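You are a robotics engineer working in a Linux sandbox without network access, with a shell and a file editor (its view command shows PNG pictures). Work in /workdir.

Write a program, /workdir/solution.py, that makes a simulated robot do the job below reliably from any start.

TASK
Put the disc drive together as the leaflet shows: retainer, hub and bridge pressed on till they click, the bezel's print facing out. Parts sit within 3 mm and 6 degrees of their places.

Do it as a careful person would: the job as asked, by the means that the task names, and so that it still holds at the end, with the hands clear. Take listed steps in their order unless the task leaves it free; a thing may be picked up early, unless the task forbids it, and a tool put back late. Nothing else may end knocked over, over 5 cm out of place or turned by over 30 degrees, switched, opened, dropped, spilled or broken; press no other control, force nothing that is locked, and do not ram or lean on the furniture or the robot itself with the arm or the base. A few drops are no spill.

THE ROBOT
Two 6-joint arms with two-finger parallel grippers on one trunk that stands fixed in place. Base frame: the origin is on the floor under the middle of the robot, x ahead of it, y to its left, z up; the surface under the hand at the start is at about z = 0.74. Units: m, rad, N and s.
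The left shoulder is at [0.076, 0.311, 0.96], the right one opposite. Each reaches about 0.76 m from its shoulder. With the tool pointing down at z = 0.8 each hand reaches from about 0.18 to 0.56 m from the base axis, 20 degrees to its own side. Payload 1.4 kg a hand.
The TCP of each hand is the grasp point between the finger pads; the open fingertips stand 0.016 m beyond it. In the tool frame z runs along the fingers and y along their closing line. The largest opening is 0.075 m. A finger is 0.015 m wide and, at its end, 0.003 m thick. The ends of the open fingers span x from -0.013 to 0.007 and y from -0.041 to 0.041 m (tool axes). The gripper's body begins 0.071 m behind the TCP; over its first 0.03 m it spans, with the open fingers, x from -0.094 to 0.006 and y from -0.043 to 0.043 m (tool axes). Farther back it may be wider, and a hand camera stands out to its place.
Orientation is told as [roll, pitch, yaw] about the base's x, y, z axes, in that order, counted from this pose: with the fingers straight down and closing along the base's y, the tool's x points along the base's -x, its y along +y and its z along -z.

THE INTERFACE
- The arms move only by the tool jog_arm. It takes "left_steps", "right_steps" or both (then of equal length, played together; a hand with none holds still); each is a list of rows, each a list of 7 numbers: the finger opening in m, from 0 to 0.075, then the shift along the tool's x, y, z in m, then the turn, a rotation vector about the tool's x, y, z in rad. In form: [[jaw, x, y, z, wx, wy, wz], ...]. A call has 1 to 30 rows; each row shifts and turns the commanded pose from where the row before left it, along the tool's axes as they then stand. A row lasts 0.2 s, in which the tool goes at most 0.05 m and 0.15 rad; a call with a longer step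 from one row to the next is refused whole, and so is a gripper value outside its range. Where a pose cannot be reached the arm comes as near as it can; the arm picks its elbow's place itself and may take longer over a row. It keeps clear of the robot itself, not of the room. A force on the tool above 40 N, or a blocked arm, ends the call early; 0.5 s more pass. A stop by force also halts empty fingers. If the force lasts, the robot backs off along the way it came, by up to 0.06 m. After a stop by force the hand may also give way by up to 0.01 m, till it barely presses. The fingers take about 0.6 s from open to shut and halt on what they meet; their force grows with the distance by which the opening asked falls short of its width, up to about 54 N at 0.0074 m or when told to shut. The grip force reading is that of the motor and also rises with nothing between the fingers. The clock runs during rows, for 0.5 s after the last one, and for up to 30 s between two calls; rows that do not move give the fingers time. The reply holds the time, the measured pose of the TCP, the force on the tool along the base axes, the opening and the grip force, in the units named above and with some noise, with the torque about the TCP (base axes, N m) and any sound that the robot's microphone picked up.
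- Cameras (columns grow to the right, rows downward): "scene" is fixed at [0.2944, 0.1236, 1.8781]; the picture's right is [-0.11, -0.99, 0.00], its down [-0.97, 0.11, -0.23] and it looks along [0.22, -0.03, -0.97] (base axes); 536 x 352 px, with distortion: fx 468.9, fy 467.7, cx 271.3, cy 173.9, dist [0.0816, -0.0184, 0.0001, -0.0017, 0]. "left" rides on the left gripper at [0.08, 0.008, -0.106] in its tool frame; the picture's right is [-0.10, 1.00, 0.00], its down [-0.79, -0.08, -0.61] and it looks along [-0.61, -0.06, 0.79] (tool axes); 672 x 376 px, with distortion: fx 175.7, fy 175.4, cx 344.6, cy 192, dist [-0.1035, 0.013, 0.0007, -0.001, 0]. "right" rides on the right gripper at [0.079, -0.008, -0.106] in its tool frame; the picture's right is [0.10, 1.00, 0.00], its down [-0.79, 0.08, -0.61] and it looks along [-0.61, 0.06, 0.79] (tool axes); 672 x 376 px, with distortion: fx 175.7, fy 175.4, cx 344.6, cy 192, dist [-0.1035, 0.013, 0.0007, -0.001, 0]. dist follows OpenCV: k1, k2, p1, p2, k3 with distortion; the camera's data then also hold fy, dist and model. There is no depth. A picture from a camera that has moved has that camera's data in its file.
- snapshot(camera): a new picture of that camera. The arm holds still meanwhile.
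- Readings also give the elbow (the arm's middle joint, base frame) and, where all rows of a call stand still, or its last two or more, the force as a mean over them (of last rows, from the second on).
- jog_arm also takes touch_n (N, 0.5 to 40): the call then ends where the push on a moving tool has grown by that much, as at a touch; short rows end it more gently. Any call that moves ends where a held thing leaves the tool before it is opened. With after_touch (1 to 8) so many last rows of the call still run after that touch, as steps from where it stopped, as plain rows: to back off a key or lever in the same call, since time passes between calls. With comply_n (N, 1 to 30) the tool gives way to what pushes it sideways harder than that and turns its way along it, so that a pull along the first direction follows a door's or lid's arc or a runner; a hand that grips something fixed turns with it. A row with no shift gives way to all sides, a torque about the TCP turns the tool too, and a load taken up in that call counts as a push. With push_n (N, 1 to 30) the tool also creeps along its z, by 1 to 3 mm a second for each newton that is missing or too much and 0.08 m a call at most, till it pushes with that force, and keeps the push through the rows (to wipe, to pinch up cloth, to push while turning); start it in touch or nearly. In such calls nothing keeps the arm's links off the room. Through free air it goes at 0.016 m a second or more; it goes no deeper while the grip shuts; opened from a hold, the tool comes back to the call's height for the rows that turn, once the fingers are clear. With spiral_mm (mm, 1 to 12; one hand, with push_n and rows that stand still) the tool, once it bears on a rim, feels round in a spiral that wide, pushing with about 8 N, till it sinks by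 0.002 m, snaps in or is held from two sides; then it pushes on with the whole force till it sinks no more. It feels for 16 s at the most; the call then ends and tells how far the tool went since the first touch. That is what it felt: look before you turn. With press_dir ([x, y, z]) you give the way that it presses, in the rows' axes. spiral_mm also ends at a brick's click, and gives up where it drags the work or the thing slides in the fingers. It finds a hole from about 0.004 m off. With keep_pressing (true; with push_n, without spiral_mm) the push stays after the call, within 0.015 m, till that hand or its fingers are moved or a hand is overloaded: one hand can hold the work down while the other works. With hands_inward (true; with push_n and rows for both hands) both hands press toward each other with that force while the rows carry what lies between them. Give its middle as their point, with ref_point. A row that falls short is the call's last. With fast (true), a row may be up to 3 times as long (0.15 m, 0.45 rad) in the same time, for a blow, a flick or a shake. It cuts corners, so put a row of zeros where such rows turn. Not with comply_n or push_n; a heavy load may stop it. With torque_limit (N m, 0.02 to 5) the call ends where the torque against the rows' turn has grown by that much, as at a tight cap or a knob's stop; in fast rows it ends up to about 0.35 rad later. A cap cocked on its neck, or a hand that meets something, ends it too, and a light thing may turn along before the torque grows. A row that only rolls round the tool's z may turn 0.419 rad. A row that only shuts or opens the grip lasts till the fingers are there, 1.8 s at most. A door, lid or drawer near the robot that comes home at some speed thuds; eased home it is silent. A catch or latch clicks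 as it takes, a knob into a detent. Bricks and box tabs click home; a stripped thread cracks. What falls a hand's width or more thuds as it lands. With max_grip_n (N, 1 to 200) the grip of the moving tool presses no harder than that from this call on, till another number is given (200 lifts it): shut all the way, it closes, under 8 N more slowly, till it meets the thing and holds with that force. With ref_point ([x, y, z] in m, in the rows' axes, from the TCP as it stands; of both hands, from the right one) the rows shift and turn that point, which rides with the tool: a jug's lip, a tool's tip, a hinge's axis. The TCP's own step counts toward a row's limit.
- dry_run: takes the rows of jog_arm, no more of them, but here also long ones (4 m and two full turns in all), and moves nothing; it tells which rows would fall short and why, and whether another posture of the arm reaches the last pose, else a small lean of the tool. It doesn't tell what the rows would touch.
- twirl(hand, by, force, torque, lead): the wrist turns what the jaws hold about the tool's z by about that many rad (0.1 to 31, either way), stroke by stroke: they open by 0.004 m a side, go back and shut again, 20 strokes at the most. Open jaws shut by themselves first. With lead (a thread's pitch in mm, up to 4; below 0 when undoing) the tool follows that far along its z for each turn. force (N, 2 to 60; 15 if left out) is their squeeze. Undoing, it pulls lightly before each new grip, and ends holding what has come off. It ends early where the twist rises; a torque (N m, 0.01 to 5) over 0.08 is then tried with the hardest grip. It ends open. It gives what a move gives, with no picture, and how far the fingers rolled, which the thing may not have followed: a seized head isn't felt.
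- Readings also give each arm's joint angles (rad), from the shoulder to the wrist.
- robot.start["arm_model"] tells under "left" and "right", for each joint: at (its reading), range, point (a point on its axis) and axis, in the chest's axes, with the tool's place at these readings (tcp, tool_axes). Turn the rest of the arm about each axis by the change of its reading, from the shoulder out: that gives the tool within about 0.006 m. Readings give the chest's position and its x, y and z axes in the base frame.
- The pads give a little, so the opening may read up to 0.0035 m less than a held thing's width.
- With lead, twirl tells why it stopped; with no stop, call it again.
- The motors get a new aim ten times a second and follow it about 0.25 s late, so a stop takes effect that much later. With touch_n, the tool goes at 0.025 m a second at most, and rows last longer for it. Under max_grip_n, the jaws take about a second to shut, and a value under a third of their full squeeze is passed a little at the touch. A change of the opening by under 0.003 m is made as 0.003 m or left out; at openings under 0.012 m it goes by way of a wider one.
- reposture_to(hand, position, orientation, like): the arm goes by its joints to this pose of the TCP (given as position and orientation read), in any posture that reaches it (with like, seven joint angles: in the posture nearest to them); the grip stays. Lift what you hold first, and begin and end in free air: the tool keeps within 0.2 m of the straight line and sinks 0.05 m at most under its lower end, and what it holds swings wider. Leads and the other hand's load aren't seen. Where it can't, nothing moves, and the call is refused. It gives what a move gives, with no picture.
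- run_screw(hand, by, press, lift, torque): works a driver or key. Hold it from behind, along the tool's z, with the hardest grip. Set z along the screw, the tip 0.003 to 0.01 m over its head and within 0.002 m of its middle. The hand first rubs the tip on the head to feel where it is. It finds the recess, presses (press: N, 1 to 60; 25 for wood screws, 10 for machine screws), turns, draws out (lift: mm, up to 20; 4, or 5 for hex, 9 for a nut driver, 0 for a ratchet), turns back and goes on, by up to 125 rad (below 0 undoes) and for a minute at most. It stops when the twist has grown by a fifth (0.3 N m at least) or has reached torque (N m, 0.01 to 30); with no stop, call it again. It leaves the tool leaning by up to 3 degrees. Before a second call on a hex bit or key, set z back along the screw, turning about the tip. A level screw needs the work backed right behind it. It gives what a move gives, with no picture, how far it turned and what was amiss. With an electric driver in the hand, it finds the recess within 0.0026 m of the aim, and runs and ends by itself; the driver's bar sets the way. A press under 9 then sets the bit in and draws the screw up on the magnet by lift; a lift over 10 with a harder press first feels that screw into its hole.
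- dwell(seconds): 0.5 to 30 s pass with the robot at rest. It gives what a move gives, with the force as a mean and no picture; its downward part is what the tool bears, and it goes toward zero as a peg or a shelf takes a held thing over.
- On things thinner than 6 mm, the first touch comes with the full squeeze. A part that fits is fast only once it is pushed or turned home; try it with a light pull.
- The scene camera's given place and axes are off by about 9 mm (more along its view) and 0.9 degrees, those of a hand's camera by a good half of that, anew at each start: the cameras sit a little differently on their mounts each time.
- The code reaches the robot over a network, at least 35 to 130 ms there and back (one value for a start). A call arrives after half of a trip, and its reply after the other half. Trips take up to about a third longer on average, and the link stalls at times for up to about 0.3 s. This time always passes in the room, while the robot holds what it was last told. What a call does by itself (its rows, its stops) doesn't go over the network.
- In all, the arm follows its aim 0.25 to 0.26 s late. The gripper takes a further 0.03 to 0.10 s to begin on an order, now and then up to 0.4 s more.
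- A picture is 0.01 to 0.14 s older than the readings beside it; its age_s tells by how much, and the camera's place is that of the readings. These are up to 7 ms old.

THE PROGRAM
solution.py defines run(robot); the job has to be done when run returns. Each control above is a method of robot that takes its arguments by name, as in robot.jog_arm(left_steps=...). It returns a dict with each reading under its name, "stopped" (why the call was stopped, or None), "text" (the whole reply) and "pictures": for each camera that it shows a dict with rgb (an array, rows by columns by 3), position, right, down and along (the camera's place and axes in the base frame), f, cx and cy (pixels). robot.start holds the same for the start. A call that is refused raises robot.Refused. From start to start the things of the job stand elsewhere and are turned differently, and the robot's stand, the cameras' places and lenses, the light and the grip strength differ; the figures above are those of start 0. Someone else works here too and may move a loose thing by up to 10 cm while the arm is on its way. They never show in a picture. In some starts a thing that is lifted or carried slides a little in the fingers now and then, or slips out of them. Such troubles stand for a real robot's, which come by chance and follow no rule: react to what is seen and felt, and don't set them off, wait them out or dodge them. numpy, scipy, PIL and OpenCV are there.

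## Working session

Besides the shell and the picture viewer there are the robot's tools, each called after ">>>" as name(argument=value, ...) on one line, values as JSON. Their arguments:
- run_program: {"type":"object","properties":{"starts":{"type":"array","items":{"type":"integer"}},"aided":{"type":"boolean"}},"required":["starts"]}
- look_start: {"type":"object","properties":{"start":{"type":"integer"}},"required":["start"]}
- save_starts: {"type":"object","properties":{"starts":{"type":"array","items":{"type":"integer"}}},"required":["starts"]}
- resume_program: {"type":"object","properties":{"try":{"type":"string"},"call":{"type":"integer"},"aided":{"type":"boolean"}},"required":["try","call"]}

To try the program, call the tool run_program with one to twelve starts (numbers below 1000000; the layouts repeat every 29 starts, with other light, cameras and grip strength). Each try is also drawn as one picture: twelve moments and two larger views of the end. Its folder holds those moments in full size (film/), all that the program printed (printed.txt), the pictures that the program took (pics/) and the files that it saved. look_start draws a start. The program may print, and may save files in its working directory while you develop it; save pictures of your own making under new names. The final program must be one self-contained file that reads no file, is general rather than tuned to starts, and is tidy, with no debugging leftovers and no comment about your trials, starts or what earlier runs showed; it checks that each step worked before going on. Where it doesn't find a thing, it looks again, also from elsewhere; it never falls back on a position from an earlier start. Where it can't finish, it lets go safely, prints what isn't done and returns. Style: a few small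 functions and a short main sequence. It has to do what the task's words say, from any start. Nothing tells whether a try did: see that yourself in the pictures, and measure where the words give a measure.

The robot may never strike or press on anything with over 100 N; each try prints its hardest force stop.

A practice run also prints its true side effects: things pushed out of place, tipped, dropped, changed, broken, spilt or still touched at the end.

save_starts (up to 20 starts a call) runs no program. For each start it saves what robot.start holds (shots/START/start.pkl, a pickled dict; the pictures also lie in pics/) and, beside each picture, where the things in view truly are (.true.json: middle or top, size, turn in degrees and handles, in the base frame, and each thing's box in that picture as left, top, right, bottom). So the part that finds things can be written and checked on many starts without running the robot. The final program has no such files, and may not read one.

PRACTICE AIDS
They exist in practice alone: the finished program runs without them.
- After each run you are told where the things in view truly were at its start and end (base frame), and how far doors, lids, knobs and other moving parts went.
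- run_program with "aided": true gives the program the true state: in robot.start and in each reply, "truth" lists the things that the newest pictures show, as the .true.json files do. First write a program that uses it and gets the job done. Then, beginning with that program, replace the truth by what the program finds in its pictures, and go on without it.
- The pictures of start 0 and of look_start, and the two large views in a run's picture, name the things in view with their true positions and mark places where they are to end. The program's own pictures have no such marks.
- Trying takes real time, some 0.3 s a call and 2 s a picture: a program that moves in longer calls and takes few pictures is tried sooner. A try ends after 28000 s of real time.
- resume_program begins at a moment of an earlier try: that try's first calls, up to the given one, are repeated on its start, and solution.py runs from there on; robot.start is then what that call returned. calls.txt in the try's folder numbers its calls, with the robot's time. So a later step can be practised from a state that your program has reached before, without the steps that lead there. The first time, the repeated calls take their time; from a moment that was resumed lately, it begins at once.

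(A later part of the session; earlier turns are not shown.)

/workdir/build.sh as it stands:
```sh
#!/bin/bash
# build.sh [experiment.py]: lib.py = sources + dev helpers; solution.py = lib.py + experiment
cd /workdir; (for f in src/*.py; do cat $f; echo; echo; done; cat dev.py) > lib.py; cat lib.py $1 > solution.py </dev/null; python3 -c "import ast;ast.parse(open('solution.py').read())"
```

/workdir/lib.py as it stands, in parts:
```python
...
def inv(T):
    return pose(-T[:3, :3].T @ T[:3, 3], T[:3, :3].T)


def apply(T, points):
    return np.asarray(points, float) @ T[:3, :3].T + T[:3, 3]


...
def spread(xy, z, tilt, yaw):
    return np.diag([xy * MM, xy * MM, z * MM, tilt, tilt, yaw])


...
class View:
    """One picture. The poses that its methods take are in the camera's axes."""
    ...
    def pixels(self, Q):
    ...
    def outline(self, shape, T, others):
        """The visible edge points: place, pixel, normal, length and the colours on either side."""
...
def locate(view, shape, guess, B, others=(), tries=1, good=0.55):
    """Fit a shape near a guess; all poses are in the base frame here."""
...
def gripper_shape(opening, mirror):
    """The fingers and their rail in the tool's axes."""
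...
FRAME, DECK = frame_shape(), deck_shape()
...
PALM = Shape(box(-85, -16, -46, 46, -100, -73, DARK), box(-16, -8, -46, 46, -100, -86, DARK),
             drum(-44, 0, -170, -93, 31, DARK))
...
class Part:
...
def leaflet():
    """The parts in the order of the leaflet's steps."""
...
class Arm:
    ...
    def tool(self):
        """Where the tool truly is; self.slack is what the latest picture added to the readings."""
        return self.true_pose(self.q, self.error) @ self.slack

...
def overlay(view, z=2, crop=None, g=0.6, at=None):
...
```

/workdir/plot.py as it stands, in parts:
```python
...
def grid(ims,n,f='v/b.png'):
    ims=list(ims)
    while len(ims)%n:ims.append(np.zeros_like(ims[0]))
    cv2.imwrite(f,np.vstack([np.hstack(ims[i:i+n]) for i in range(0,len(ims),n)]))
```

```bash
cd /workdir && grep -n "PART\|Trouble\|DONE\|!!" runs/011_start15/log.txt | cut -c1-200 | head -30; head -40 runs/011_start15/log.txt | cut -c1-200; head -30 runs/011_start15/calls.txt | cut -c1-250
```

```text
7:PART blue damper (-40, 80, 4) 2.028 1.78 left -0.6 0.407
95:    raise Trouble('the hand does not settle')
96:<run_path>.Trouble: the hand does not settle
99:DONE blue damper err [1.4 0.6 4.6] true-seat [-1.   2.  15.5] tilt 32
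100:PART blue damper (40, 80, 4) 3.8 1.752 left -0.6 0.422
140:    raise Trouble('out of reach')
141:<run_path>.Trouble: out of reach
144:DONE blue damper err [ 0.6 -0.8 25.4] true-seat [-1.  -9.   0.5] tilt 0
145:PART orange damper (-40, -10, 4) 0.653 0.087 left 0.0 0.507
190:DONE orange damper err [ 0.2  0.  -0.5] true-seat [-0.  -0.   0.5] tilt 0
191:PART orange damper (40, -10, 4) 1.979 1.394 left -0.5 0.523
238:    raise Trouble('the hand does not settle')
239:<run_path>.Trouble: the hand does not settle
242:DONE orange damper err [-0.   0.  -0.8] true-seat [-215.  -268.    -5.5] tilt 0
243:PART white gear (-36, -56, 5) 0.857 0.412 left 0.0 0.661
290:    raise Trouble('the hand does not settle')
291:<run_path>.Trouble: the hand does not settle
294:DONE white gear err [-1.1 -0.  -0.4] true-seat [208. -75.  -5.] tilt 0
295:PART yellow gear (-10, -56, 10) 0.541 0.202 left -0.1 0.358
342:    raise Trouble('the hand does not settle')
343:<run_path>.Trouble: the hand does not settle
346:DONE yellow gear err [-0.9 -0.8  0.1] true-seat [ 235. -185.  -11.] tilt 0
347:PART grey gear (19, -56, 15) 0.354 0.078 left 0.0 0.338
394:    raise Trouble('the hand does not settle')
395:<run_path>.Trouble: the hand does not settle
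398:DONE grey gear err [-0.5 -0.7 -0.8] true-seat [-127. -145.  -16.] tilt 0
399:PART retainer (19, -56, 29) 0.923 0.795 left -0.3 0.456
446:    raise Trouble('the hand does not settle')
447:<run_path>.Trouble: the hand does not settle
450:DONE retainer err [-0.7 -1.1 -0.5] true-seat [213.  -96.  -29.5] tilt 8
mount left 0.605 [  3.64   4.79  -5.7   -2.41  -4.56 -10.82]
mount right 0.582 [ 7.29 -6.15  0.86  7.24 -1.27 12.22]
    look 0 call 4 t 10.8 left q 0.641 odd 5 slack [ 0.8  0.7 -2.2  4.4 -5.3 -0.7]
    look 1 call 6 t 13.3 left q 0.709 odd 3 slack [ 0.1  0.5 -0.4  1.1  1.7 -2.6]
    look 2 call 9 t 20.8 right q 0.547 odd 3 slack [ 0.6  2.2 -1.   6.8  0.8  3.7]
    look 3 call 11 t 23.8 right q 0.607 odd 1 slack [-1.1  1.2  1.5  6.6 -2.   2.9]
PART blue damper (-40, 80, 4) 2.028 1.78 left -0.6 0.407
    look 4 call 14 t 31.5 left q 0.637 odd 5 slack [ 0.  -0.  -0.7 -0.8 -1.3 -1.8]
  spot blue damper 0.291 err [ 0.9  0.4 -0.8] true-seat [ -74.  -150.    -3.5] tilt 0
    look 5 call 16 t 33.8 left q 0.627 odd 3 slack [ 0.3  0.6 -0.2 -0.9  0.  -4.8]
  spot blue damper 0.363 err [ 0.6  0.5 -0.5] true-seat [-130.  -200.    -3.5] tilt 0
  line_up 0 height -51.189 off [-69.75  63.9  -51.68   0.23 129.88   2.49]
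   nudge [-153.89 -136.17  240.56 -111.77  -83.93 -126.81] left [ 3.11 -5.17 10.56 -8.77 -4.93 -4.81]
    look 6 call 18 t 35.6 left q 0.679 odd 2 slack [ 0.1  0.4 -0.5 -3.2 -0.9 -5. ]
  spot blue damper 0.253 err [ 0.2 -0.2 -0.6] true-seat [-130.  -201.    -3.5] tilt 0
  line_up 1 height 2.844 off [ -3.6   -1.66  -1.21  -5.52  14.27 -12.63]
   nudge [  0.     0.     0.    15.18 -10.28  -8.83] left [  0.     0.     2.   -10.82  -3.28  -1.83]
    look 7 call 20 t 37.3 left q 0.676 odd 0 slack [ 0.5  0.1 -0.5 -0.6 -0.4 -2.2]
  spot blue damper 0.271 err [ 0.1  0.1 -0.8] true-seat [-130.  -201.    -3.5] tilt 0
  line_up 2 height 3.425 off [  3.05   0.05   0.96  -0.05 -12.3    0.47]
    look 8 call 22 t 39.0 left q 0.654 odd 1 slack [-0.3  0.1 -0.4  0.3 -0.3 -3.2]
  spot blue damper 0.285 err [ 0.3 -0.2 -0.9] true-seat [-130.  -201.    -3.5] tilt 0
  line_up 0 height 3.898 off [  7.44   0.47   2.34   2.02 -30.05   0.38]
   nudge [  0.     0.     0.   -30.11   0.     0.  ] left [  1.     1.     0.   -32.11   0.     0.  ]
    look 9 call 24 t 40.7 left q 0.656 odd 1 slack [-0.3 -0.1 -0.1  0.5 -0.7 -2.1]
  spot blue damper 0.286 err [ 0.2 -0.2 -0.9] true-seat [-130.  -201.    -3.5] tilt 0
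  line_up 1 height 4.056 off [  7.7    0.43   2.41   1.86 -31.1    0.08]
   nudge [  0.     0.     0.   -31.14   0.    -0.  ] left [  0.     0.     0.   -15.14   0.     0.  ]
    look 10 call 26 t 42.3 left q 0.657 odd 0 slack [ 0.1  0.2 -0.3  0.7  0.1 -1.7]
  spot blue damper 0.275 err [-0.6  1.3 -1.1] true-seat [-130.  -201.    -3.5] tilt 0
  line_up 2 height 5.039 off [  6.11   0.6    2.02   2.82 -24.8    0.33]
   nudge [  0.     0.     0.   -24.86   1.66  -0.  ] left [-1.    0.    0.    3.14 -5.34  0.  ]
    look 11 call 28 t 44.0 left q 0.66 odd 0 slack [ 0.2  0.3 -0.2 -0.6 -0.1 -2.8]
  spot blue damper 0.275 err [ 0.3 -0.2 -1. ] true-seat [-130.  -201.    -3.5] tilt 0
  line_up 3 height 4.345 off [-2.58 -1.6  -0.91 -7.59 10.44 -3.93]
   nudge [ 0.    0.   -0.   10.76 -8.14  0.  ] left [ 0.    0.    0.    6.76 -5.14  0.  ]
    look 12 call 30 t 45.8 left q 0.652 odd 1 slack [-0.1  0.5 -0.  -1.2 -1.  -1.6]
  spot blue damper 0.239 err [-0.1 -0.3 -0.9] true-seat [-130.  -201.    -3.5] tilt 0
  line_up 4 height 3.886 off [-2.53 -0.77 -0.9  -3.6  10.31 -1.89]
   nudge [ 0.    0.   -0.   10.47 -3.67 -0.  ] left [ 1.    0.    0.   -1.53  2.33  0.  ]
1 4.0 s jog_arm
2 7.4 s jog_arm
3 10.8 s jog_arm
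4 10.9 s snapshot
5 13.3 s jog_arm
6 13.4 s snapshot
7 17.4 s jog_arm
8 20.8 s jog_arm
9 20.9 s snapshot
10 23.8 s jog_arm
11 23.9 s snapshot
12 27.9 s jog_arm
13 31.5 s jog_arm
14 31.6 s snapshot
15 33.8 s jog_arm
16 33.8 s snapshot
17 35.6 s jog_arm
18 35.7 s snapshot
19 37.3 s jog_arm
20 37.4 s snapshot
21 39.0 s jog_arm
22 39.1 s snapshot
23 40.7 s jog_arm
24 40.8 s snapshot
25 42.3 s jog_arm
26 42.4 s snapshot
27 44.0 s jog_arm
28 44.1 s snapshot
29 45.8 s jog_arm
30 45.8 s snapshot
```

```bash
cd /workdir && sed -n 183,215p runs/011_start15/log.txt | cut -c1-220; python3 - <<'E'
import pickle,numpy as np
np.set_printoptions(precision=3,suppress=True,linewidth=200)
R=pickle.load(open('runs/011_start15/rec.pkl','rb'))
for i in range(48,70): print(i,R[i]['side'],R[i]['q'])
S=pickle.load(open('shots/15/start.pkl','rb'));print(S['arm_model']['left']['range'])
E
```

```text
  line_up 4 height 0.264 off [-0.37  0.09  0.01  0.32  1.52 -0.04]
    look 50 call 120 t 150.2 left q 0.608 odd 9 slack [ 0.3  1.3 -0.3 -2.8 -9.2  0.2]
  hold 0.206 [ 0.09 -0.06  0.   -0.22 -0.25  0.  ] at [-1.2  -0.6  16.53] err [ 0.9  0.1 -1.7] true-seat [-1.  -0.  17.5] tilt 1
 SUNK 2.196 [-0.06 -0.08 15.81  5.45 -3.65 -0.67]
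    look 51 call 122 t 152.4 left q 0.572 odd 18 slack [ 0.3  2.4 -0.6 -3.7 -6.4  2.5]
  hold 0.121 [-0.11 -0.11 -0.    0.2  -0.97  0.  ] at [-1.05 -0.56 16.54] err [ 0.1 -0.6 -1.3] true-seat [-0.  -0.   0.5] tilt 1
    look 52 call 126 t 158.0 left q 0.604 odd 11 slack [-0.1  1.3  1.6 -3.9 -7.2  1.2]
DONE orange damper err [ 0.2  0.  -0.5] true-seat [-0.  -0.   0.5] tilt 0
PART orange damper (40, -10, 4) 1.979 1.394 left -0.5 0.523
    look 53 call 128 t 164.5 left q 0.613 odd 14 slack [ 2.2 -1.3  3.9 -2.7 -3.4  4.4]
  spot orange damper 0.417 err [-0.6  1.  -0.5] true-seat [-215.  -268.    -5.5] tilt 0
    look 54 call 130 t 165.7 left q 0.629 odd 9 slack [-0.3 -0.8  3.2  0.2 -9.3  6.5]
  spot orange damper 0.004 err [-0.  -0.1 -0.8] true-seat [-215.  -268.    -5.5] tilt 0
  line_up 0 height 46.662 off [  67.14    2.18    4.5   -20.37 -297.31   17.93]
   nudge [ -36.4   242.14   47.12 -350.27   -5.35  -18.42] left [ -36.4   242.14   47.12 -341.27   -5.35  -16.42]
    look 55 call 132 t 166.8 left q 0.628 odd 8 slack [ 0.5 -0.8  2.8 -1.  -5.2  6.1]
  spot orange damper 0.037 err [ 6.4  7.4 -0.6] true-seat [-215.  -268.    -5.5] tilt 0
  line_up 1 height 53.562 off [  78.71   -3.17   14.4   -11.37 -314.81   18.38]
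   nudge [   0.    277.78    0.   -310.77   16.04   14.52] left [   0.    277.78    0.   -310.77   16.04   16.52]
    look 56 call 134 t 167.9 left q 0.631 odd 6 slack [ 0.5 -0.7  2.6 -1.1 -4.9  3.8]
  spot orange damper 0.035 err [ 6.7  8.3 -0.6] true-seat [-215.  -268.    -5.5] tilt 0
  line_up 2 height 53.528 off [  79.82   -3.57   14.54  -13.4  -319.21   18.12]
   nudge [   0.    277.66    0.   -315.21   14.33   14.85] left [   2.    277.66    0.   -315.21   14.33   14.85]
    look 57 call 136 t 168.9 left q 0.631 odd 6 slack [ 0.6 -0.8  2.6  0.5 -4.5  5.7]
  spot orange damper 0.005 err [-0.   0.1 -0.8] true-seat [-215.  -268.    -5.5] tilt 0
  line_up 3 height 47.268 off [  66.04    2.46    5.1   -18.4  -293.47   19.22]
   nudge [ -35.25  242.56   46.53 -345.14   -3.67  -16.34] left [ -35.25  242.56   46.53 -345.14   -3.67  -16.34]
    look 58 call 138 t 170.0 left q 0.626 odd 6 slack [ 0.6 -0.9  2.5 -0.  -4.9  5.6]
  spot orange damper 0.008 err [ 0.1 -0.1 -0.8] true-seat [-215.  -268.    -5.5] tilt 0
  line_up 4 height 47.152 off [  65.78    2.41    5.    -19.09 -292.55   19.19]
   nudge [ -35.62  241.91   46.77 -344.54   -4.51  -16.48] left [ -35.62  241.91   44.77 -344.54   -4.51  -16.48]
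    look 59 call 140 t 171.1 left q 0.626 odd 5 slack [-0.1 -1.1  2.2  0.4 -6.2  4.8]
  spot orange damper 0.007 err [-0.1 -0.1 -0.8] true-seat [-215.  -268.    -5.5] tilt 0
48 left [ 0.347  1.131  0.897  1.206  1.651 -1.758]
49 left [ 0.346  1.133  0.894  1.203  1.649 -1.758]
50 left [ 0.346  1.138  0.895  1.199  1.651 -1.758]
51 left [ 0.346  1.154  0.932  1.147  1.649 -1.758]
52 left [ 0.346  1.066  0.773  1.401  1.649 -1.759]
53 left [ 0.096 -0.269  2.719  0.34   1.869  0.48 ]
54 left [ 0.07  -0.168  2.768  0.222  1.854  0.454]
55 left [ 0.07  -0.168  2.768  0.213  1.854  0.452]
56 left [ 0.07  -0.168  2.768  0.213  1.854  0.45 ]
57 left [ 0.068 -0.168  2.768  0.213  1.854  0.45 ]
58 left [ 0.068 -0.168  2.768  0.213  1.854  0.45 ]
59 left [ 0.068 -0.168  2.77   0.213  1.854  0.45 ]
60 left [ 0.068 -0.168  2.77   0.213  1.854  0.45 ]
61 left [ 0.068 -0.168  2.77   0.213  1.854  0.45 ]
62 left [ 0.068 -0.168  2.77   0.213  1.854  0.45 ]
63 left [ 0.091 -0.325  2.704  0.435  1.852  0.447]
64 left [0.714 0.953 0.888 1.429 1.574 1.88 ]
65 left [0.691 0.99  1.103 1.183 1.592 1.852]
66 left [0.695 0.986 1.121 1.15  1.595 1.873]
67 left [0.7   0.986 1.119 1.157 1.6   1.85 ]
68 left [0.696 0.988 1.115 1.161 1.602 1.871]
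69 left [0.698 0.986 1.115 1.159 1.606 1.852]
[[-2.58309, 3.01942], [-1.53589, 2.05949], [0.0, 0.0], [0.03491, 3.05433], [-1.53589, 1.53589], [0.03491, 3.10669], [-2.05949, 2.05949]]
```

View /workdir/runs/011_start15/film.png

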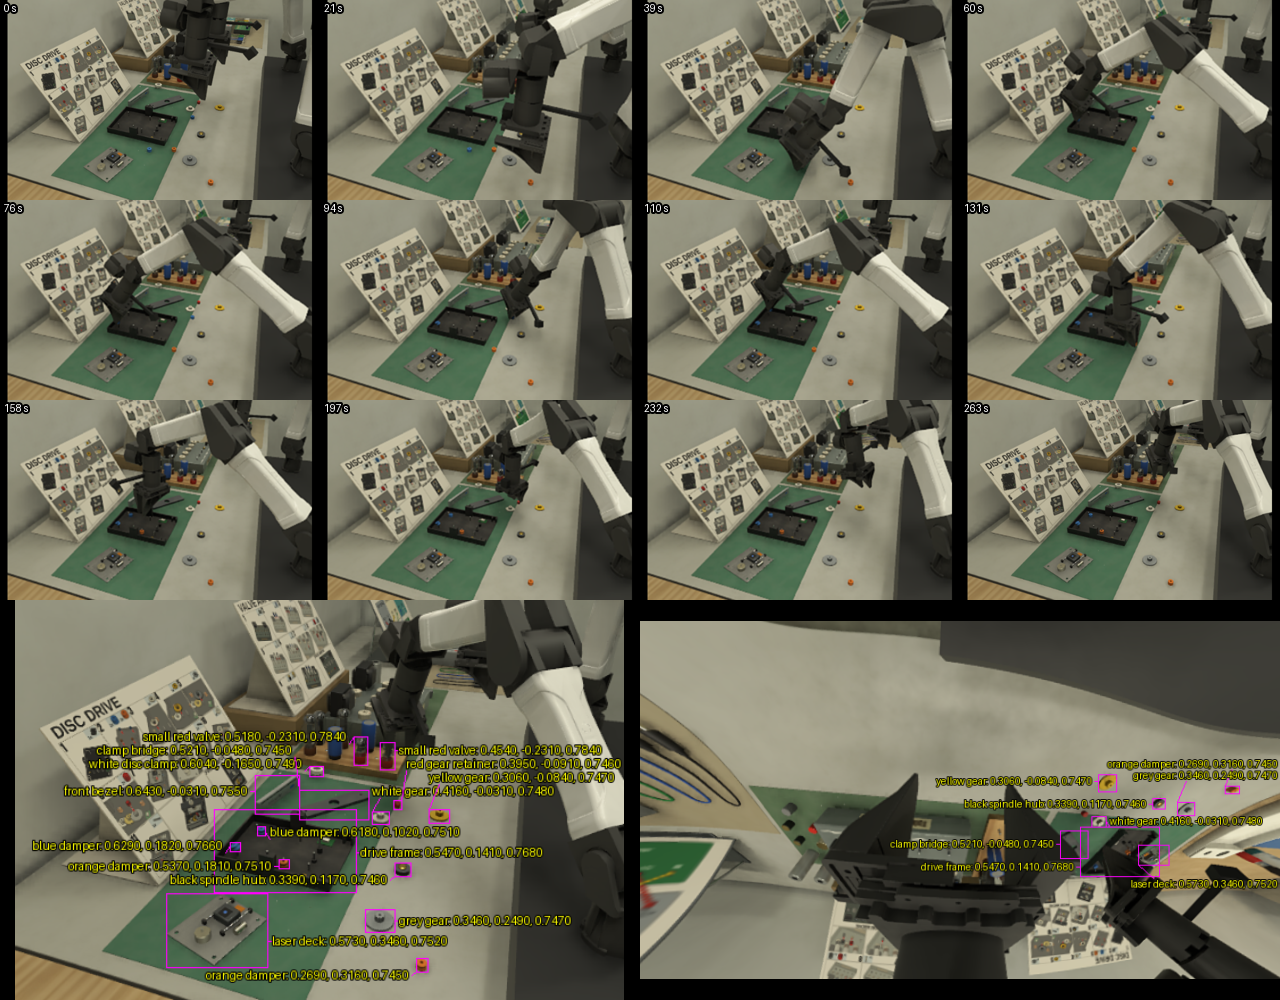

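```bash
cd /workdir && grep -v "^    look" runs/011_start26/log.txt | awk '/PART white gear/,/DONE yellow/' | cut -c1-170
```

```text
PART white gear (-36, -56, 5) 0.363 0.075 right 0.0 0.505
  spot white gear 0.531 err [-0.3  0.6 -0.1] true-seat [243.   54.4  -5. ] tilt 0
  spot white gear 0.528 err [-0.5  0.9 -0.2] true-seat [243.   54.4  -5. ] tilt 0
  line_up 0 height -0.822 off [  4.23  -1.64  -0.67 -10.43 -17.12  -2.6 ]
   nudge [  0.   -12.79  -0.   -15.68  12.36   2.74] left [-1.   -1.79  0.    2.32 -0.64  0.74]
  spot white gear 0.546 err [-0.3  0.7  0.2] true-seat [243.   54.4  -5. ] tilt 0
  line_up 1 height 2.685 off [-0.36 -0.32  0.07 -1.62  1.36  0.26]
  spot white gear 0.485 err [-0.4  0.9 -0.5] true-seat [243.   54.4  -5. ] tilt 0
  line_up 0 height 2.147 off [ 2.25  0.21 -0.39  0.79 -8.78  0.3 ]
   nudge [ 0.    0.    0.   -8.83  0.   -0.  ] left [ 0.    0.    2.   -4.83  0.    0.  ]
  spot white gear 0.448 err [-0.4  0.8 -0.4] true-seat [243.   54.4  -5. ] tilt 0
  line_up 1 height 2.105 off [ 1.97  0.22 -0.33  1.33 -7.6   2.11]
   nudge [ 0.    0.    0.   -7.77 -0.   -2.11] left [ 2.    0.    0.   -2.77  0.   -0.11]
  spot white gear 0.434 err [-0.5  0.9 -0.5] true-seat [243.   54.4  -5. ] tilt 0
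  line_up 2 height 2.256 off [ 1.01  0.27 -0.17  1.86 -3.79  2.59]
  gripped 0.012 0.014 tip z 4.88
  hold 0.372 [ -0.6    0.54   0.47 -15.69 -17.61  -0.  ] at [-1.37 -0.03 19.64] err [ 0.   0.5 -1. ] true-seat [243.   54.4  -4. ] tilt 0
  hold 0.317 [-1.14  0.03  0.01 -1.08 -1.23 -0.  ] at [-0.55 -0.82 19.66] err [ 2.2 -0.4 -1.4] true-seat [-3.  -1.3 76. ] tilt 2
  hold 0.29 [ 0.62 -0.02  0.03 -5.21 -0.46 -0.  ] at [-1.   -0.39 19.61] err [ 1.4  0.3 -0.8] true-seat [ 1.  -3.4 21. ] tilt 2
  hold 0.283 [ 0.05  0.09  0.03 -2.54  1.38 -0.  ] at [-0.97 -0.3  19.58] err [ 1.6  0.3 -0.7] true-seat [ 0.9 -4.4 17. ] tilt 2
  line_up 0 height 4.832 off [  5.62   4.12   3.55  11.61 -20.1   -1.44]
   nudge [  0.     0.   -17.89  -4.54   5.63   1.61] left [ 0.    0.    7.11  4.46  1.63 -0.39]
  hold 0.294 [ 0.09 -0.15  0.03 -3.97 -0.5  -0.  ] at [-1.14 -0.33 19.54] err [ 1.7 -0.  -0.9] true-seat [-5.9  3.7 22. ] tilt 1
  line_up 1 height 6.711 off [-1.6  -2.17  0.45 -9.07  5.72 -0.31]
   nudge [ 0.    9.66  0.   10.43  2.52  0.  ] left [-2.   -8.34  0.    1.43 -2.48  2.  ]
  hold 0.275 [-0.08  0.26  0.03 -3.79 -1.86 -0.  ] at [-0.89 -0.21 19.52] err [ 1.  -0.1 -0.7] true-seat [-1.   0.6 15. ] tilt 2
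  line_up 2 height -0.61 off [-0.77 -0.12  0.01  0.05  3.51 -0.22]
   nudge [ 0.   -7.23  0.    2.49 -2.49  0.  ] left [ 2.   -5.23 -2.   -4.51 -0.49  0.  ]
  hold 0.272 [-0.04 -0.15  0.03 -1.89 -1.32 -0.  ] at [-0.96 -0.34 19.49] err [ 1.5 -0.5 -0.2] true-seat [ 0.  -0.4 15. ] tilt 3
  line_up 3 height -0.486 off [ 0.66  1.41 -0.36  6.21 -2.07 -0.38]
   nudge [ 0.    0.   -0.   -5.8  -3.02  0.  ] left [ 0.    0.   -2.    7.2  -1.02  0.  ]
  hold 0.277 [ 0.01 -0.08  0.03 -2.43 -0.99  0.  ] at [-1.03 -0.39 19.46] err [ 1.9 -0.2 -0.2] true-seat [-2.   0.7 14. ] tilt 2
  line_up 4 height 4.783 off [ 0.99  1.41  5.95  1.21  1.26 -0.12]
   nudge [  0.     0.   -24.75  24.81  -1.75   0.  ] left [  0.     0.   -15.75   4.81  -0.75   0.  ]
  hold 0.289 [ 0.12  0.14  0.03 -1.78 -1.17 -0.  ] at [-1.02 -0.21 19.43] err [ 1.2 -0.1 -0.9] true-seat [-0.  -1.4 17. ] tilt 3
  line_up 5 height 6.412 off [ 3.47  3.22  5.36  8.14 -9.32 -0.24]
   nudge [  0.     9.13 -24.15  11.81   0.     0.  ] left [ 0.    2.13 -2.15 -0.19 -1.    0.  ]
  hold 0.309 [-0.12 -0.08  0.03 -3.22 -0.93 -0.  ] at [-0.99 -0.35 19.4 ] err [ 1.2 -0.7 -0.2] true-seat [-2.   1.7 19. ] tilt 2
  line_up 6 height 3.721 off [ 0.21  0.38 -0.09  1.65 -0.64  0.1 ]
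  hold 0.286 [ 0.   -0.02  0.02 -2.33 -1.12 -0.  ] at [-1.   -0.36 19.37] err [ 1.7  0.3 -0.5] true-seat [-1.  -0.4 13. ] tilt 3
 SUNK 2.535 [-0.63  0.44 12.47 -2.56  2.42 -0.49]
  hold 0.28 [ 0.3   0.05  0.03 -0.95 -2.12  0.  ] at [-1.17 -0.11 19.33] err [ 0.7 -0.7 -0.6] true-seat [0.  0.6 1. ] tilt 3
DONE white gear err [ 0.1 -0.6 -0. ] true-seat [ 0.   0.6 -0. ] tilt 0
PART yellow gear (-10, -56, 10) 0.68 0.26 right -0.1 0.403
  spot yellow gear 0.472 err [-0.7  0.   0.1] true-seat [164.3 129.3 -10. ] tilt 0
  spot yellow gear 0.432 err [-0.5 -0.2  0.4] true-seat [164.3 129.3 -10. ] tilt 0
  line_up 0 height 1.65 off [  4.25   0.55  -0.33   0.89 -16.83  -5.04]
   nudge [  0.     0.     0.   -16.5    3.12   4.79] left [ 2.    0.    1.   -2.5   1.12 -0.21]
  spot yellow gear 0.425 err [-0.6 -0.5  0.5] true-seat [164.3 129.3 -10. ] tilt 0
  line_up 1 height -3.096 off [-1.47 -0.68 -4.72 -2.02  1.58  2.15]
   nudge [  0.   -15.25  19.38 -17.48   1.42  -2.31] left [ -2.   -11.25 -11.62   1.52  -0.58   2.69]
  spot yellow gear 0.452 err [-0.6 -0.7  0.1] true-seat [164.3 129.3 -10. ] tilt 0
  line_up 2 height -4.349 off [ 1.69  0.4  -0.13  1.12 -6.72 -3.83]
   nudge [  0.   -18.1   -0.    -6.68   0.     3.79] left [ 0.    4.9  -2.    9.32  0.    2.79]
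  spot yellow gear 0.449 err [-0.4 -0.6  0.7] true-seat [164.3 129.3 -10. ] tilt 0
  line_up 3 height 5.966 off [-1.95 -0.42  0.07 -1.71  7.48 -0.93]
  spot yellow gear 0.439 err [-0.1 -0.5  0.2] true-seat [164.3 129.3 -10. ] tilt 0
  line_up 0 height 2.951 off [  3.71   0.15  -0.23  -0.29 -14.51   0.56]
   nudge [  0.     0.     0.   -14.16   3.24  -0.  ] left [  0.     0.     2.   -12.16   1.24   0.  ]
  spot yellow gear 0.428 err [-0.2 -0.7  0.3] true-seat [164.3 129.3 -10. ] tilt 0
  line_up 1 height 3.387 off [  2.6    0.19  -0.15   0.32 -10.1    1.05]
   nudge [ 0.    0.    0.   -9.99  1.68 -0.  ] left [ 0.    0.    0.   -4.99  1.68  0.  ]
  spot yellow gear 0.42 err [-0.4 -1.   0.5] true-seat [164.3 129.3 -10. ] tilt 0
  line_up 2 height 3.264 off [ 1.09  0.12 -0.06  0.46 -4.17  1.54]
  gripped 0.015 0.014 tip z 5.539
  hold 0.397 [ 0.24 -0.45  0.48 19.38  6.74  0.  ] at [ 0.25 -0.13 19.53] err [-0.9 -1.1 -0. ] true-seat [165.3 129.3  -9. ] tilt 0
  hold 0.415 [ 0.16  0.29  0.02 -0.86 -2.29 -0.  ] at [ 0.01 -0.37 19.53] err [ 1.2  0.  -0.5] true-seat [-0.  -2.8 67. ] tilt 1
  hold 0.331 [ 0.24 -0.3   0.02 -0.08  0.18 -0.  ] at [ 0.36 -0.52 19.49] err [ 1.4 -0.2 -0.6] true-seat [ 1.  -1.9 24. ] tilt 1
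  hold 0.315 [ 0.02  0.02  0.02  0.79 -0.18 -0.  ] at [ 0.35 -0.54 19.47] err [ 1.3 -0.   0.2] true-seat [-2.   1.2 22. ] tilt 0
  line_up 0 height 7.2 off [ 1.21  1.45 -0.13  5.92 -5.   -4.75]
   nudge [ 0.   11.27  0.   -7.72 -0.87  4.84] left [ 0.    3.27  0.   -1.72 -0.87  2.84]
  hold 0.336 [-0.06  0.01  0.03  1.31 -1.9  -0.  ] at [ 0.32 -0.49 19.44] err [ 1.4 -0.2 -0.3] true-seat [-2.   1.2 19. ] tilt 1
  line_up 1 height 3.687 off [ 0.22  0.49 -0.05  2.13 -1.02 -3.01]
   nudge [ 0.    0.   -0.   -2.21 -0.    3.07] left [ 2.    0.    0.   -1.21  2.    3.07]
  hold 0.299 [ 0.08  0.15  0.02  2.06 -0.65 -0.  ] at [ 0.19 -0.61 19.43] err [ 1.2  0.2 -0.3] true-seat [-2.   1.2 19. ] tilt 1
  line_up 2 height 3.778 off [-0.14  0.4  -0.06  1.94  0.54 -2.99]
  hold 0.292 [-0.32 -0.    0.02  1.6  -1.56 -0.  ] at [ 0.11 -0.3  19.42] err [ 1.2 -0.4  0.2] true-seat [ 0.   0.2 13. ] tilt 1
 SUNK 1.837 [ 0.44 -1.19 13.17  2.92 -6.89  5.  ]
  hold 0.315 [ 0.07  0.    0.02  1.87 -0.73 -0.  ] at [ 0.13 -0.36 19.39] err [1.1 0.3 0.2] true-seat [-0.  -2.8 18. ] tilt 2
  hold 0.3 [ 0.17 -0.08  0.01 -1.91 -1.4  -0.  ] at [ 0.24 -0.51 19.37] err [ 1.9 -0.2  0.3] true-seat [-2.   0.2 18. ] tilt 1
  line_up 0 height 3.228 off [ 1.09  0.9  -0.09  3.43 -4.34 -0.59]
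   nudge [ 0.    0.    0.   -5.54  0.    0.  ] left [ 0.    0.    0.    3.46  0.   -1.  ]
  hold 0.289 [-0.18  0.02  0.03  2.55  0.93 -0.  ] at [ 0.18 -0.33 19.35] err [ 1.6  0.  -0. ] true-seat [-3.   1.2 18. ] tilt 1
  line_up 1 height 3.101 off [-0.18 -0.48  0.06 -2.16  0.48  0.38]
   nudge [ 0.    0.    0.    1.78  1.3  -0.  ] left [ 0.    0.    0.   -0.22 -0.7   1.  ]
  hold 0.334 [ 0.29 -0.14  0.02  1.7   1.17 -0.  ] at [ 0.39 -0.58 19.31] err [ 1.9  0.4 -0.2] true-seat [-3.   1.2 18. ] tilt 1
  line_up 2 height 2.842 off [-0.62 -0.19 -0.   -0.37  2.92  1.82]
   nudge [ 0.    0.   -0.    2.5  -1.74 -1.71] left [ 2.    0.    0.   -4.5   2.26  4.29]
  hold 0.28 [-0.19  0.07  0.02 -0.79  0.01 -0.  ] at [ 0.27 -0.42 19.3 ] err [ 1.5 -0.4  0.2] true-seat [-1.   0.2 18. ] tilt 1
  line_up 3 height 3.072 off [ 1.27  1.44 -0.16  5.7  -5.38 -5.19]
   nudge [ 0.    0.   -0.   -7.91 -0.    5.23] left [ 0.    0.    0.    3.09 -2.    1.23]
  hold 0.337 [ 0.21 -0.01  0.02  1.19 -0.74 -0.  ] at [ 0.33 -0.61 19.28] err [ 1.7 -0.1 -0.1] true-seat [-2.9  2.2 18. ] tilt 1
  line_up 4 height 2.957 off [-1.08 -0.41  0.01 -1.19  4.32 -1.91]
   nudge [ 0.    0.    0.    4.02 -1.75  2.04] left [ 0.    0.    0.   -6.98  0.25  2.04]
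  hold 0.318 [-0.06  0.    0.02 -1.25 -1.25 -0.  ] at [ 0.31 -0.56 19.26] err [ 1.3 -0.3 -0. ] true-seat [-1.   0.2 18. ] tilt 1
  line_up 5 height 2.84 off [ 1.06  1.22 -0.14  4.98 -3.91 -0.21]
   nudge [ 0.    0.    0.   -6.21 -1.25  0.  ] left [0.   0.   0.   2.79 0.75 0.  ]
  hold 0.299 [-0.07  0.19  0.02 -0.16 -2.26 -0.  ] at [ 0.11 -0.54 19.25] err [ 1.5  0.1 -0.3] true-seat [-3.   1.2 18. ] tilt 1
  line_up 6 height 2.881 off [-0.33 -0.63  0.07 -2.74  1.01  0.03]
  hold 0.316 [-0.09  0.01  0.02  0.01 -1.54 -0.  ] at [ 0.08 -0.45 19.24] err [1.6 0.6 0.3] true-seat [-2.   0.2 15. ] tilt 1
 SUNK -0.301 [ 0.52  0.75 15.31  3.2  -6.67 -0.24]
  hold 0.32 [ 0.11 -0.07  0.02  0.65  0.43 -0.  ] at [ 0.17 -0.53 19.21] err [1.5 0.5 0.1] true-seat [-0.  -1.8 18. ] tilt 2
  hold 0.327 [ 0.02 -0.2   0.01 -1.22 -0.29 -0.  ] at [ 0.37 -0.5  19.18] err [1.9 0.1 0.6] true-seat [-2.   0.2 17. ] tilt 1
  line_up 0 height 2.541 off [ 0.51  0.68 -0.08  2.82 -1.89 -0.85]
   nudge [ 0.    0.    0.   -3.29 -0.88  0.  ] left [ 0.    0.   -5.    1.71 -0.88  0.  ]
  hold 0.323 [-0.03  0.01  0.02  0.18  0.58 -0.  ] at [ 0.35 -0.47 19.16] err [1.5 0.5 0.4] true-seat [-1.  -0.8 16. ] tilt 1
  line_up 1 height 1.325 off [ 0.7   0.91 -0.1   3.76 -2.6  -0.96]
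   nudge [ 0.    0.   -0.   -4.44 -1.12  0.  ] left [ 0.    0.   -2.   -4.44 -1.12  0.  ]
  hold 0.311 [-0.    0.04  0.02  0.74 -0.53 -0.  ] at [ 0.31 -0.48 19.14] err [1.8 0.2 0.1] true-seat [-1.  -0.8 16. ] tilt 1
  line_up 2 height 1.012 off [ 0.88  1.15 -0.13  4.78 -3.2  -0.82]
   nudge [ 0.    0.   -0.   -5.55 -1.53  0.  ] left [ 0.    0.   -5.    4.45 -1.53  0.  ]
  hold 0.345 [-0.04  0.1   0.02 -0.61  0.91 -0.  ] at [ 0.2  -0.46 19.13] err [ 1.4 -0.3  0.7] true-seat [-1.   0.2 14. ] tilt 1
  line_up 3 height 3.942 off [ 1.42  1.61  4.21  1.94  0.21 -0.6 ]
   nudge [  0.     0.   -18.46  17.35  -1.58   0.  ] left [  0.     0.   -11.46   2.35   1.42   0.  ]
  hold 0.346 [ 0.03 -0.16  0.02  1.74  1.24 -0.  ] at [ 0.36 -0.45 19.1 ] err [1.9 0.4 0.4] true-seat [-1.  -1.8 16. ] tilt 1
  line_up 4 height 1.204 off [ 1.79  1.29 -0.13  4.75 -7.24 -0.93]
   nudge [ 0.    0.   -0.   -8.62  1.11  0.  ] left [ 0.    0.   -2.   -1.62 -1.89  0.  ]
  hold 0.322 [ 0.03  0.01  0.02 -0.93 -0.77 -0.  ] at [ 0.35 -0.48 19.08] err [ 1.7 -0.3  0.4] true-seat [-1.   0.2 16. ] tilt 1
  line_up 5 height 1.229 off [ 0.46  1.08 -0.13  4.8  -1.36 -0.68]
   nudge [ 0.    0.    0.   -4.16 -2.73  0.  ] left [ 0.    0.    0.   -4.16 -2.73  0.  ]
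  hold 0.319 [-0.09 -0.06  0.02 -1.38 -0.87 -0.  ] at [ 0.38 -0.38 19.05] err [ 1.7 -0.4  0.4] true-seat [-1.   0.2 16. ] tilt 1
  line_up 6 height 1.259 off [ 0.59  1.12 -0.13  4.87 -1.87 -0.48]
   nudge [ 0.    0.   -0.   -4.59 -2.47  0.  ] left [-2.    0.    0.    2.41 -1.47  0.  ]
  hold 0.324 [ 0.2   0.12  0.01 -1.86  0.17 -0.  ] at [ 0.32 -0.6  19.04] err [1.7 0.  0.3] true-seat [-2.   1.2 16. ] tilt 1
  line_up 7 height 1.294 off [-0.79  0.16 -0.05  1.31  3.41 -2.25]
  hold 0.341 [-0.18  0.05  0.01 -0.96  0.06 -0.  ] at [ 0.23 -0.44 19.04] err [ 1.8 -0.4  0.4] true-seat [-2.   1.2 15. ] tilt 1
 SUNK -0.4 [ 0.64  0.56 15.41  5.54 -4.66  0.07]
  hold 0.326 [ 0.04 -0.07  0.02  1.28  0.03 -0.  ] at [ 0.3  -0.46 19.01] err [ 1.6 -0.5  0.7] true-seat [ 0.  -0.8 15. ] tilt 2
  hold 0.317 [ 0.03 -0.2   0.02 -0.42 -0.02 -0.  ] at [ 0.49 -0.43 18.98] err [1.6 0.1 0.2] true-seat [-1.  -1.8 17. ] tilt 2
  line_up 0 height 2.012 off [  2.41   1.27  -0.12   4.18 -10.06  -0.92]
   nudge [  0.     0.     0.   -10.39   3.39   0.  ] left [ 2.    0.   -2.   10.61  1.39  0.  ]
  hold 0.337 [ 0.05 -0.05  0.02  1.56  1.15 -0.  ] at [ 0.55 -0.46 18.96] err [1.7 0.  0.4] true-seat [-3.9  2.2 16. ] tilt 1
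  line_up 1 height 1.635 off [-1.69 -1.85  0.17 -7.56  6.16 -0.31]
   nudge [ 0.    0.   -0.    9.59  1.8   0.  ] left [ 0.    0.    0.    9.59 -0.2   0.  ]
  hold 0.316 [ 0.01  0.04  0.02 -0.2   0.95 -0.  ] at [ 0.51 -0.48 18.94] err [1.8 0.  0.5] true-seat [-3.9  2.2 16. ] tilt 1
  line_up 2 height 1.679 off [-1.69 -1.74  0.16 -7.01  6.24 -0.62]
   nudge [0.   0.   0.   9.28 1.36 0.  ] left [0.   0.   0.   8.28 1.36 0.  ]
  hold 0.301 [ 0.07  0.18  0.02 -1.53  1.42 -0.  ] at [ 0.36 -0.59 18.93] err [2.  0.2 0.5] true-seat [-3.9  2.2 16. ] tilt 1
  line_up 3 height 1.679 off [-1.9  -1.53  0.12 -5.86  7.36 -0.3 ]
   nudge [ 0.   0.  -0.   9.4 -0.   0. ] left [1.  0.  0.  2.4 0.  0. ]
  hold 0.328 [ 0.03 -0.17  0.02 -2.39 -1.08 -0.  ] at [ 0.52 -0.58 18.9 ] err [ 1.4 -0.2  0.7] true-seat [-2.   1.2 16. ] tilt 1
  line_up 4 height 1.661 off [-0.4  -0.02 -0.01  0.19  1.74 -0.22]
  hold 0.329 [-0.16  0.1   0.02 -0.26 -0.12 -0.  ] at [ 0.38 -0.46 18.89] err [1.4 0.4 1.1] true-seat [-1.   0.2 14. ] tilt 1
 SUNK -0.127 [ 0.77 -0.09 15.13 -0.37  0.62 -0.47]
  hold 0.358 [ 0.08 -0.06  0.02 -0.48 -0.34 -0.  ] at [ 0.46 -0.52 18.87] err [ 2.1 -0.1  0.4] true-seat [-1.   0.2 23. ] tilt 1
  hold 0.298 [ 0.07 -0.04  0.02  0.7   1.77 -0.  ] at [ 0.52 -0.58 18.85] err [ 1.4 -0.1  0.5] true-seat [-1.   1.2 20. ] tilt 1
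  line_up 0 height 5.288 off [ 0.71  2.05 -0.25  9.25 -1.52  0.75]
   nudge [ 0.    0.   -0.   -7.13 -6.12 -0.  ] left [ 0.    0.    0.   -1.13  2.88  2.  ]
  hold 0.325 [-0.26 -0.06  0.02 -1.19 -0.2  -0.  ] at [ 0.5  -0.31 18.84] err [ 2.2 -0.5  0.3] true-seat [-4.   1.2 20. ] tilt 1
  line_up 1 height 5.367 off [ 1.15 -0.23  0.07 -1.94 -5.32  0.46]
   nudge [ 0.    0.    0.   -2.78  4.86 -0.  ] left [0.   0.   0.   4.22 1.86 0.  ]
  hold 0.319 [ 0.25 -0.11  0.01  1.06  1.98 -0.  ] at [ 0.67 -0.53 18.81] err [ 1.7 -0.4  0.2] true-seat [-3.9  3.2 20. ] tilt 1
  line_up 2 height 5.263 off [-0.98 -0.73  0.04 -2.73  3.96  0.8 ]
   nudge [ 0.    0.    0.    4.81 -0.   -0.  ] left [0.   0.   0.   0.81 1.   0.  ]
  hold 0.327 [-0.07  0.03  0.02  0.06 -0.19 -0.  ] at [ 0.63 -0.47 18.79] err [ 2.2 -0.2  0.2] true-seat [-3.9  2.2 20. ] tilt 1
  line_up 3 height 5.232 off [-0.21 -0.18  0.01 -0.66  0.98  1.2 ]
  hold 0.329 [ 0.01  0.04  0.02 -0.55 -0.7  -0.  ] at [ 0.59 -0.49 18.77] err [1.8 0.2 0.6] true-seat [-3.   1.2 16. ] tilt 1
 SUNK -1.541 [ 0.59  1.8  16.55 10.83  4.96 -1.48]
  hold 0.331 [-0.2   0.24  0.03 -0.49 -0.66 -0.  ] at [ 0.3  -0.35 18.77] err [ 1.4 -0.2  0.3] true-seat [0.  0.2 1. ] tilt 2
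DONE yellow gear err [ 0.  -0.2 -0. ] true-seat [ 0.   0.2 -0. ] tilt 0
```

```bash
cd /workdir && cat an.py | head -40; ls runs/011_start26/pics | head -5; ls runs/011_start26/pics | wc -l; grep -n "PART\|SUNK\|gripped" -B1 runs/011_start26/log.txt | grep -v "^--" | grep "PART\|look" | cut -c1-60 | head -40; python3 -c "
import json;print(json.load(open('runs/011_start26/pics/'+sorted(__import__('os').listdir('runs/011_start26/pics'))[10])))"
```

```text
from lib import *
st=pickle.load(open('shots/26/start.pkl','rb'));c=Cell(None,st);a=c.arms[1]
rng=np.random.default_rng(0)
for i in range(4):
    q=np.array([.3,.8,1.2,.8,1.5,0])+rng.uniform(-.5,.5,6);print((a.inverse(a.forward(q))-q)*1e3)
tr=pickle.load(open('layouts.pkl','rb'))[26];c.frame.pose=true_pose(tr[0]);c.obstacles=np.zeros((0,3))
for p in c.parts:
    t=truth_of(tr,p,c.frame.pose)
    if t:tr.remove(t);p.pose=true_pose(t)
for p in c.parts:
    if p.pose is None:continue
    t0=time.time();G=grasps(c,p,p.pose,p.holds);t1=time.time()
    if G:g=G[0];print(p.name,len(G),g.arm.side,g.pitch,g.cost,seating(c,p,g)[0],t1-t0,time.time()-t1)
000_left.json
000_left.png
000_right.json
000_right.png
000_scene.json
414
6-    look 3 call 11 t 23.8 right q 0.61 odd 2 slack [ 0.3 -
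7:PART blue damper (-40, 80, 4) 1.606 1.334 right -0.5 0.463
24-    look 9 call 25 t 42.8 right q 0.637 odd 2 slack [-0.3
125:PART blue damper (40, 80, 4) 1.638 1.385 right -0.5 0.30
150-    look 48 call 109 t 122.9 right q 0 odd 0 slack [0. 0
199:PART orange damper (-40, -10, 4) 0.619 0.084 left 0.0 0.
212-    look 67 call 153 t 174.2 left q 0 odd 0 slack [0. 0.
293:PART white gear (-36, -56, 5) 0.363 0.075 right 0.0 0.50
314-    look 100 call 226 t 253.6 right q 0.631 odd 12 slack
355:PART yellow gear (-10, -56, 10) 0.68 0.26 right -0.1 0.4
384-    look 121 call 273 t 304.4 right q 0.634 odd 6 slack 
521:PART grey gear (19, -56, 15) 0.549 0.085 right 0.0 0.437
538-    look 167 call 371 t 400.4 right q 0.676 odd 8 slack 
587:PART retainer (19, -56, 29) 1.067 0.088 right 0.0 0.396
612-    look 189 call 420 t 455.8 right q 0.615 odd 15 slack
{'position': [0.2318, -0.145, 1.021], 'right': [-0.5629, 0.8265, 0.0016], 'down': [0.6545, 0.4445, 0.6117], 'along': [0.5049, 0.3454, -0.791], 'f': 175.7, 'cx': 344.6, 'cy': 192.0, 'fy': 175.4, 'dist': [-0.1035, 0.013, 0.0007, -0.001, 0], 'model': 'radial', 'age_s': 0.032}
```

```bash
cd /workdir && cat > rp.py <<'E'
"""replay helpers for recorded runs"""
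from lib import *
import glob, json
from plot import panel, grid
class Run:
    def __init__(s, d):
        s.d = glob.glob('runs/' + d)[0]; s.R = pickle.load(open(s.d + '/rec.pkl', 'rb'))
        s.files = [f for f in sorted(glob.glob(s.d + '/pics/*.png'), key=lambda f: int(os.path.basename(f).split('_')[0])) if '/000_' not in f and 'scene' not in f]
        s.parts = [Part('frame', FRAME, (0, 0, 0), 0, [], 1)] + leaflet()
    def pic(s, i):
        f = s.files[i]; p = json.load(open(f[:-3] + 'json')); p['rgb'] = cv2.imread(f)[..., ::-1].copy(); return p
    def view(s, i):
        r = s.R[i]; v = View(s.pic(i)); v.pose = r['pose']; eye = inv(r['mount']); v.r = r
        v.hand = [(gripper_shape(r['width'], 1 if r['side'] == 'left' else -1), eye), (PALM, eye)]; v.tool = v.pose @ eye; v.truth = r['truth']
        return v
    def scene(s, i, but=None):
        return [(p.shape, a[0]) for k, (p, a) in enumerate(zip(s.parts, s.R[i]['parts'])) if k != but and a[0] is not None]
def draw(view, shape, T, others=(), l=1):
    eye = inv(view.pose); P, uv, *_ = view.outline(shape, eye @ T, view.hand + [(s, eye @ t) for s, t in others])
    view.__dict__.setdefault('shown', []).append(dict(uv=uv, l=np.full(len(uv), l)))
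def px(view, P): return view.pixels(apply(inv(view.pose), P))
E
cat > an.py <<'E'
from rp import *
r=Run('011_start26');print(len(r.R),len(r.files))
ims=[]
for i,k in ((119,6),(99,5),(66,3),(188,8)):
    v=r.view(i);F=v.r['parts'][0][0];T=v.tool@v.r['parts'][k][2]
    at=px(v,T[:3,3]);ims.append(overlay(v,7,(600,480),at=at))
    locate(v,FRAME,F,spread(1,1,.005,.005),r.scene(i,0));locate(v,r.parts[k].shape,T,spread(.7,.1,.01,.0001),r.scene(i,k))
    ims.append(overlay(v,7,(600,480),at=at))
grid(ims,2)
E
./build.sh exp/e3.py; python3 an.py
```

```text
204 204Traceback (most recent call last):
  File "/workdir/an.py", line 5, in <module>
    v=r.view(i);F=v.r['parts'][0][0];T=v.tool@v.r['parts'][k][2]
                                       ~~~~~~^~~~~~~~~~~~~~~~~~~
ValueError: matmul: Input operand 1 does not have enough dimensions (has 0, gufunc core with signature (n?,k),(k,m?)->(n?,m?) requires 1)
```

View /workdir/v/b.png

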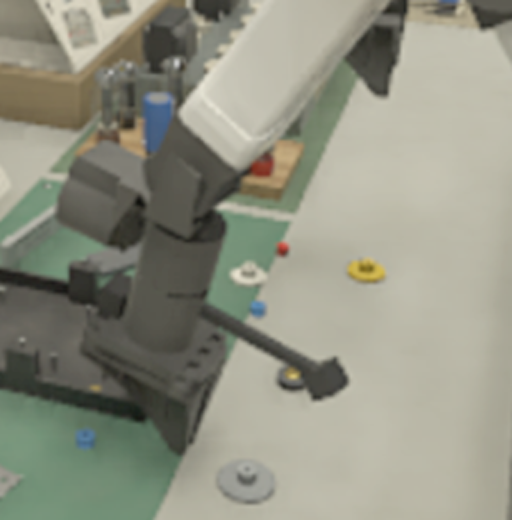

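```bash
cd /workdir && cat >> rp.py <<'E'
def held(v): return next((k for k, a in enumerate(v.r['parts']) if a[2] is not None), None)
E
cat > an.py <<'E'
from rp import *
r=Run('011_start26');print(len(r.R),len(r.files))
ims=[]
for i in (126,105,72,195):
    v=r.view(i);k=held(v);F=v.r['parts'][0][0];T=v.tool@v.r['parts'][k][2]
    at=px(v,T[:3,3]);ims.append(overlay(v,7,(600,400),at=at))
    locate(v,FRAME,F,spread(1,1,.005,.005),r.scene(i,0));locate(v,r.parts[k].shape,T,spread(.7,.1,.01,.0001),r.scene(i,k))
    ims.append(overlay(v,7,(600,400),at=at))
grid(ims,2)
E
python3 an.py
```

```text
204 204
```

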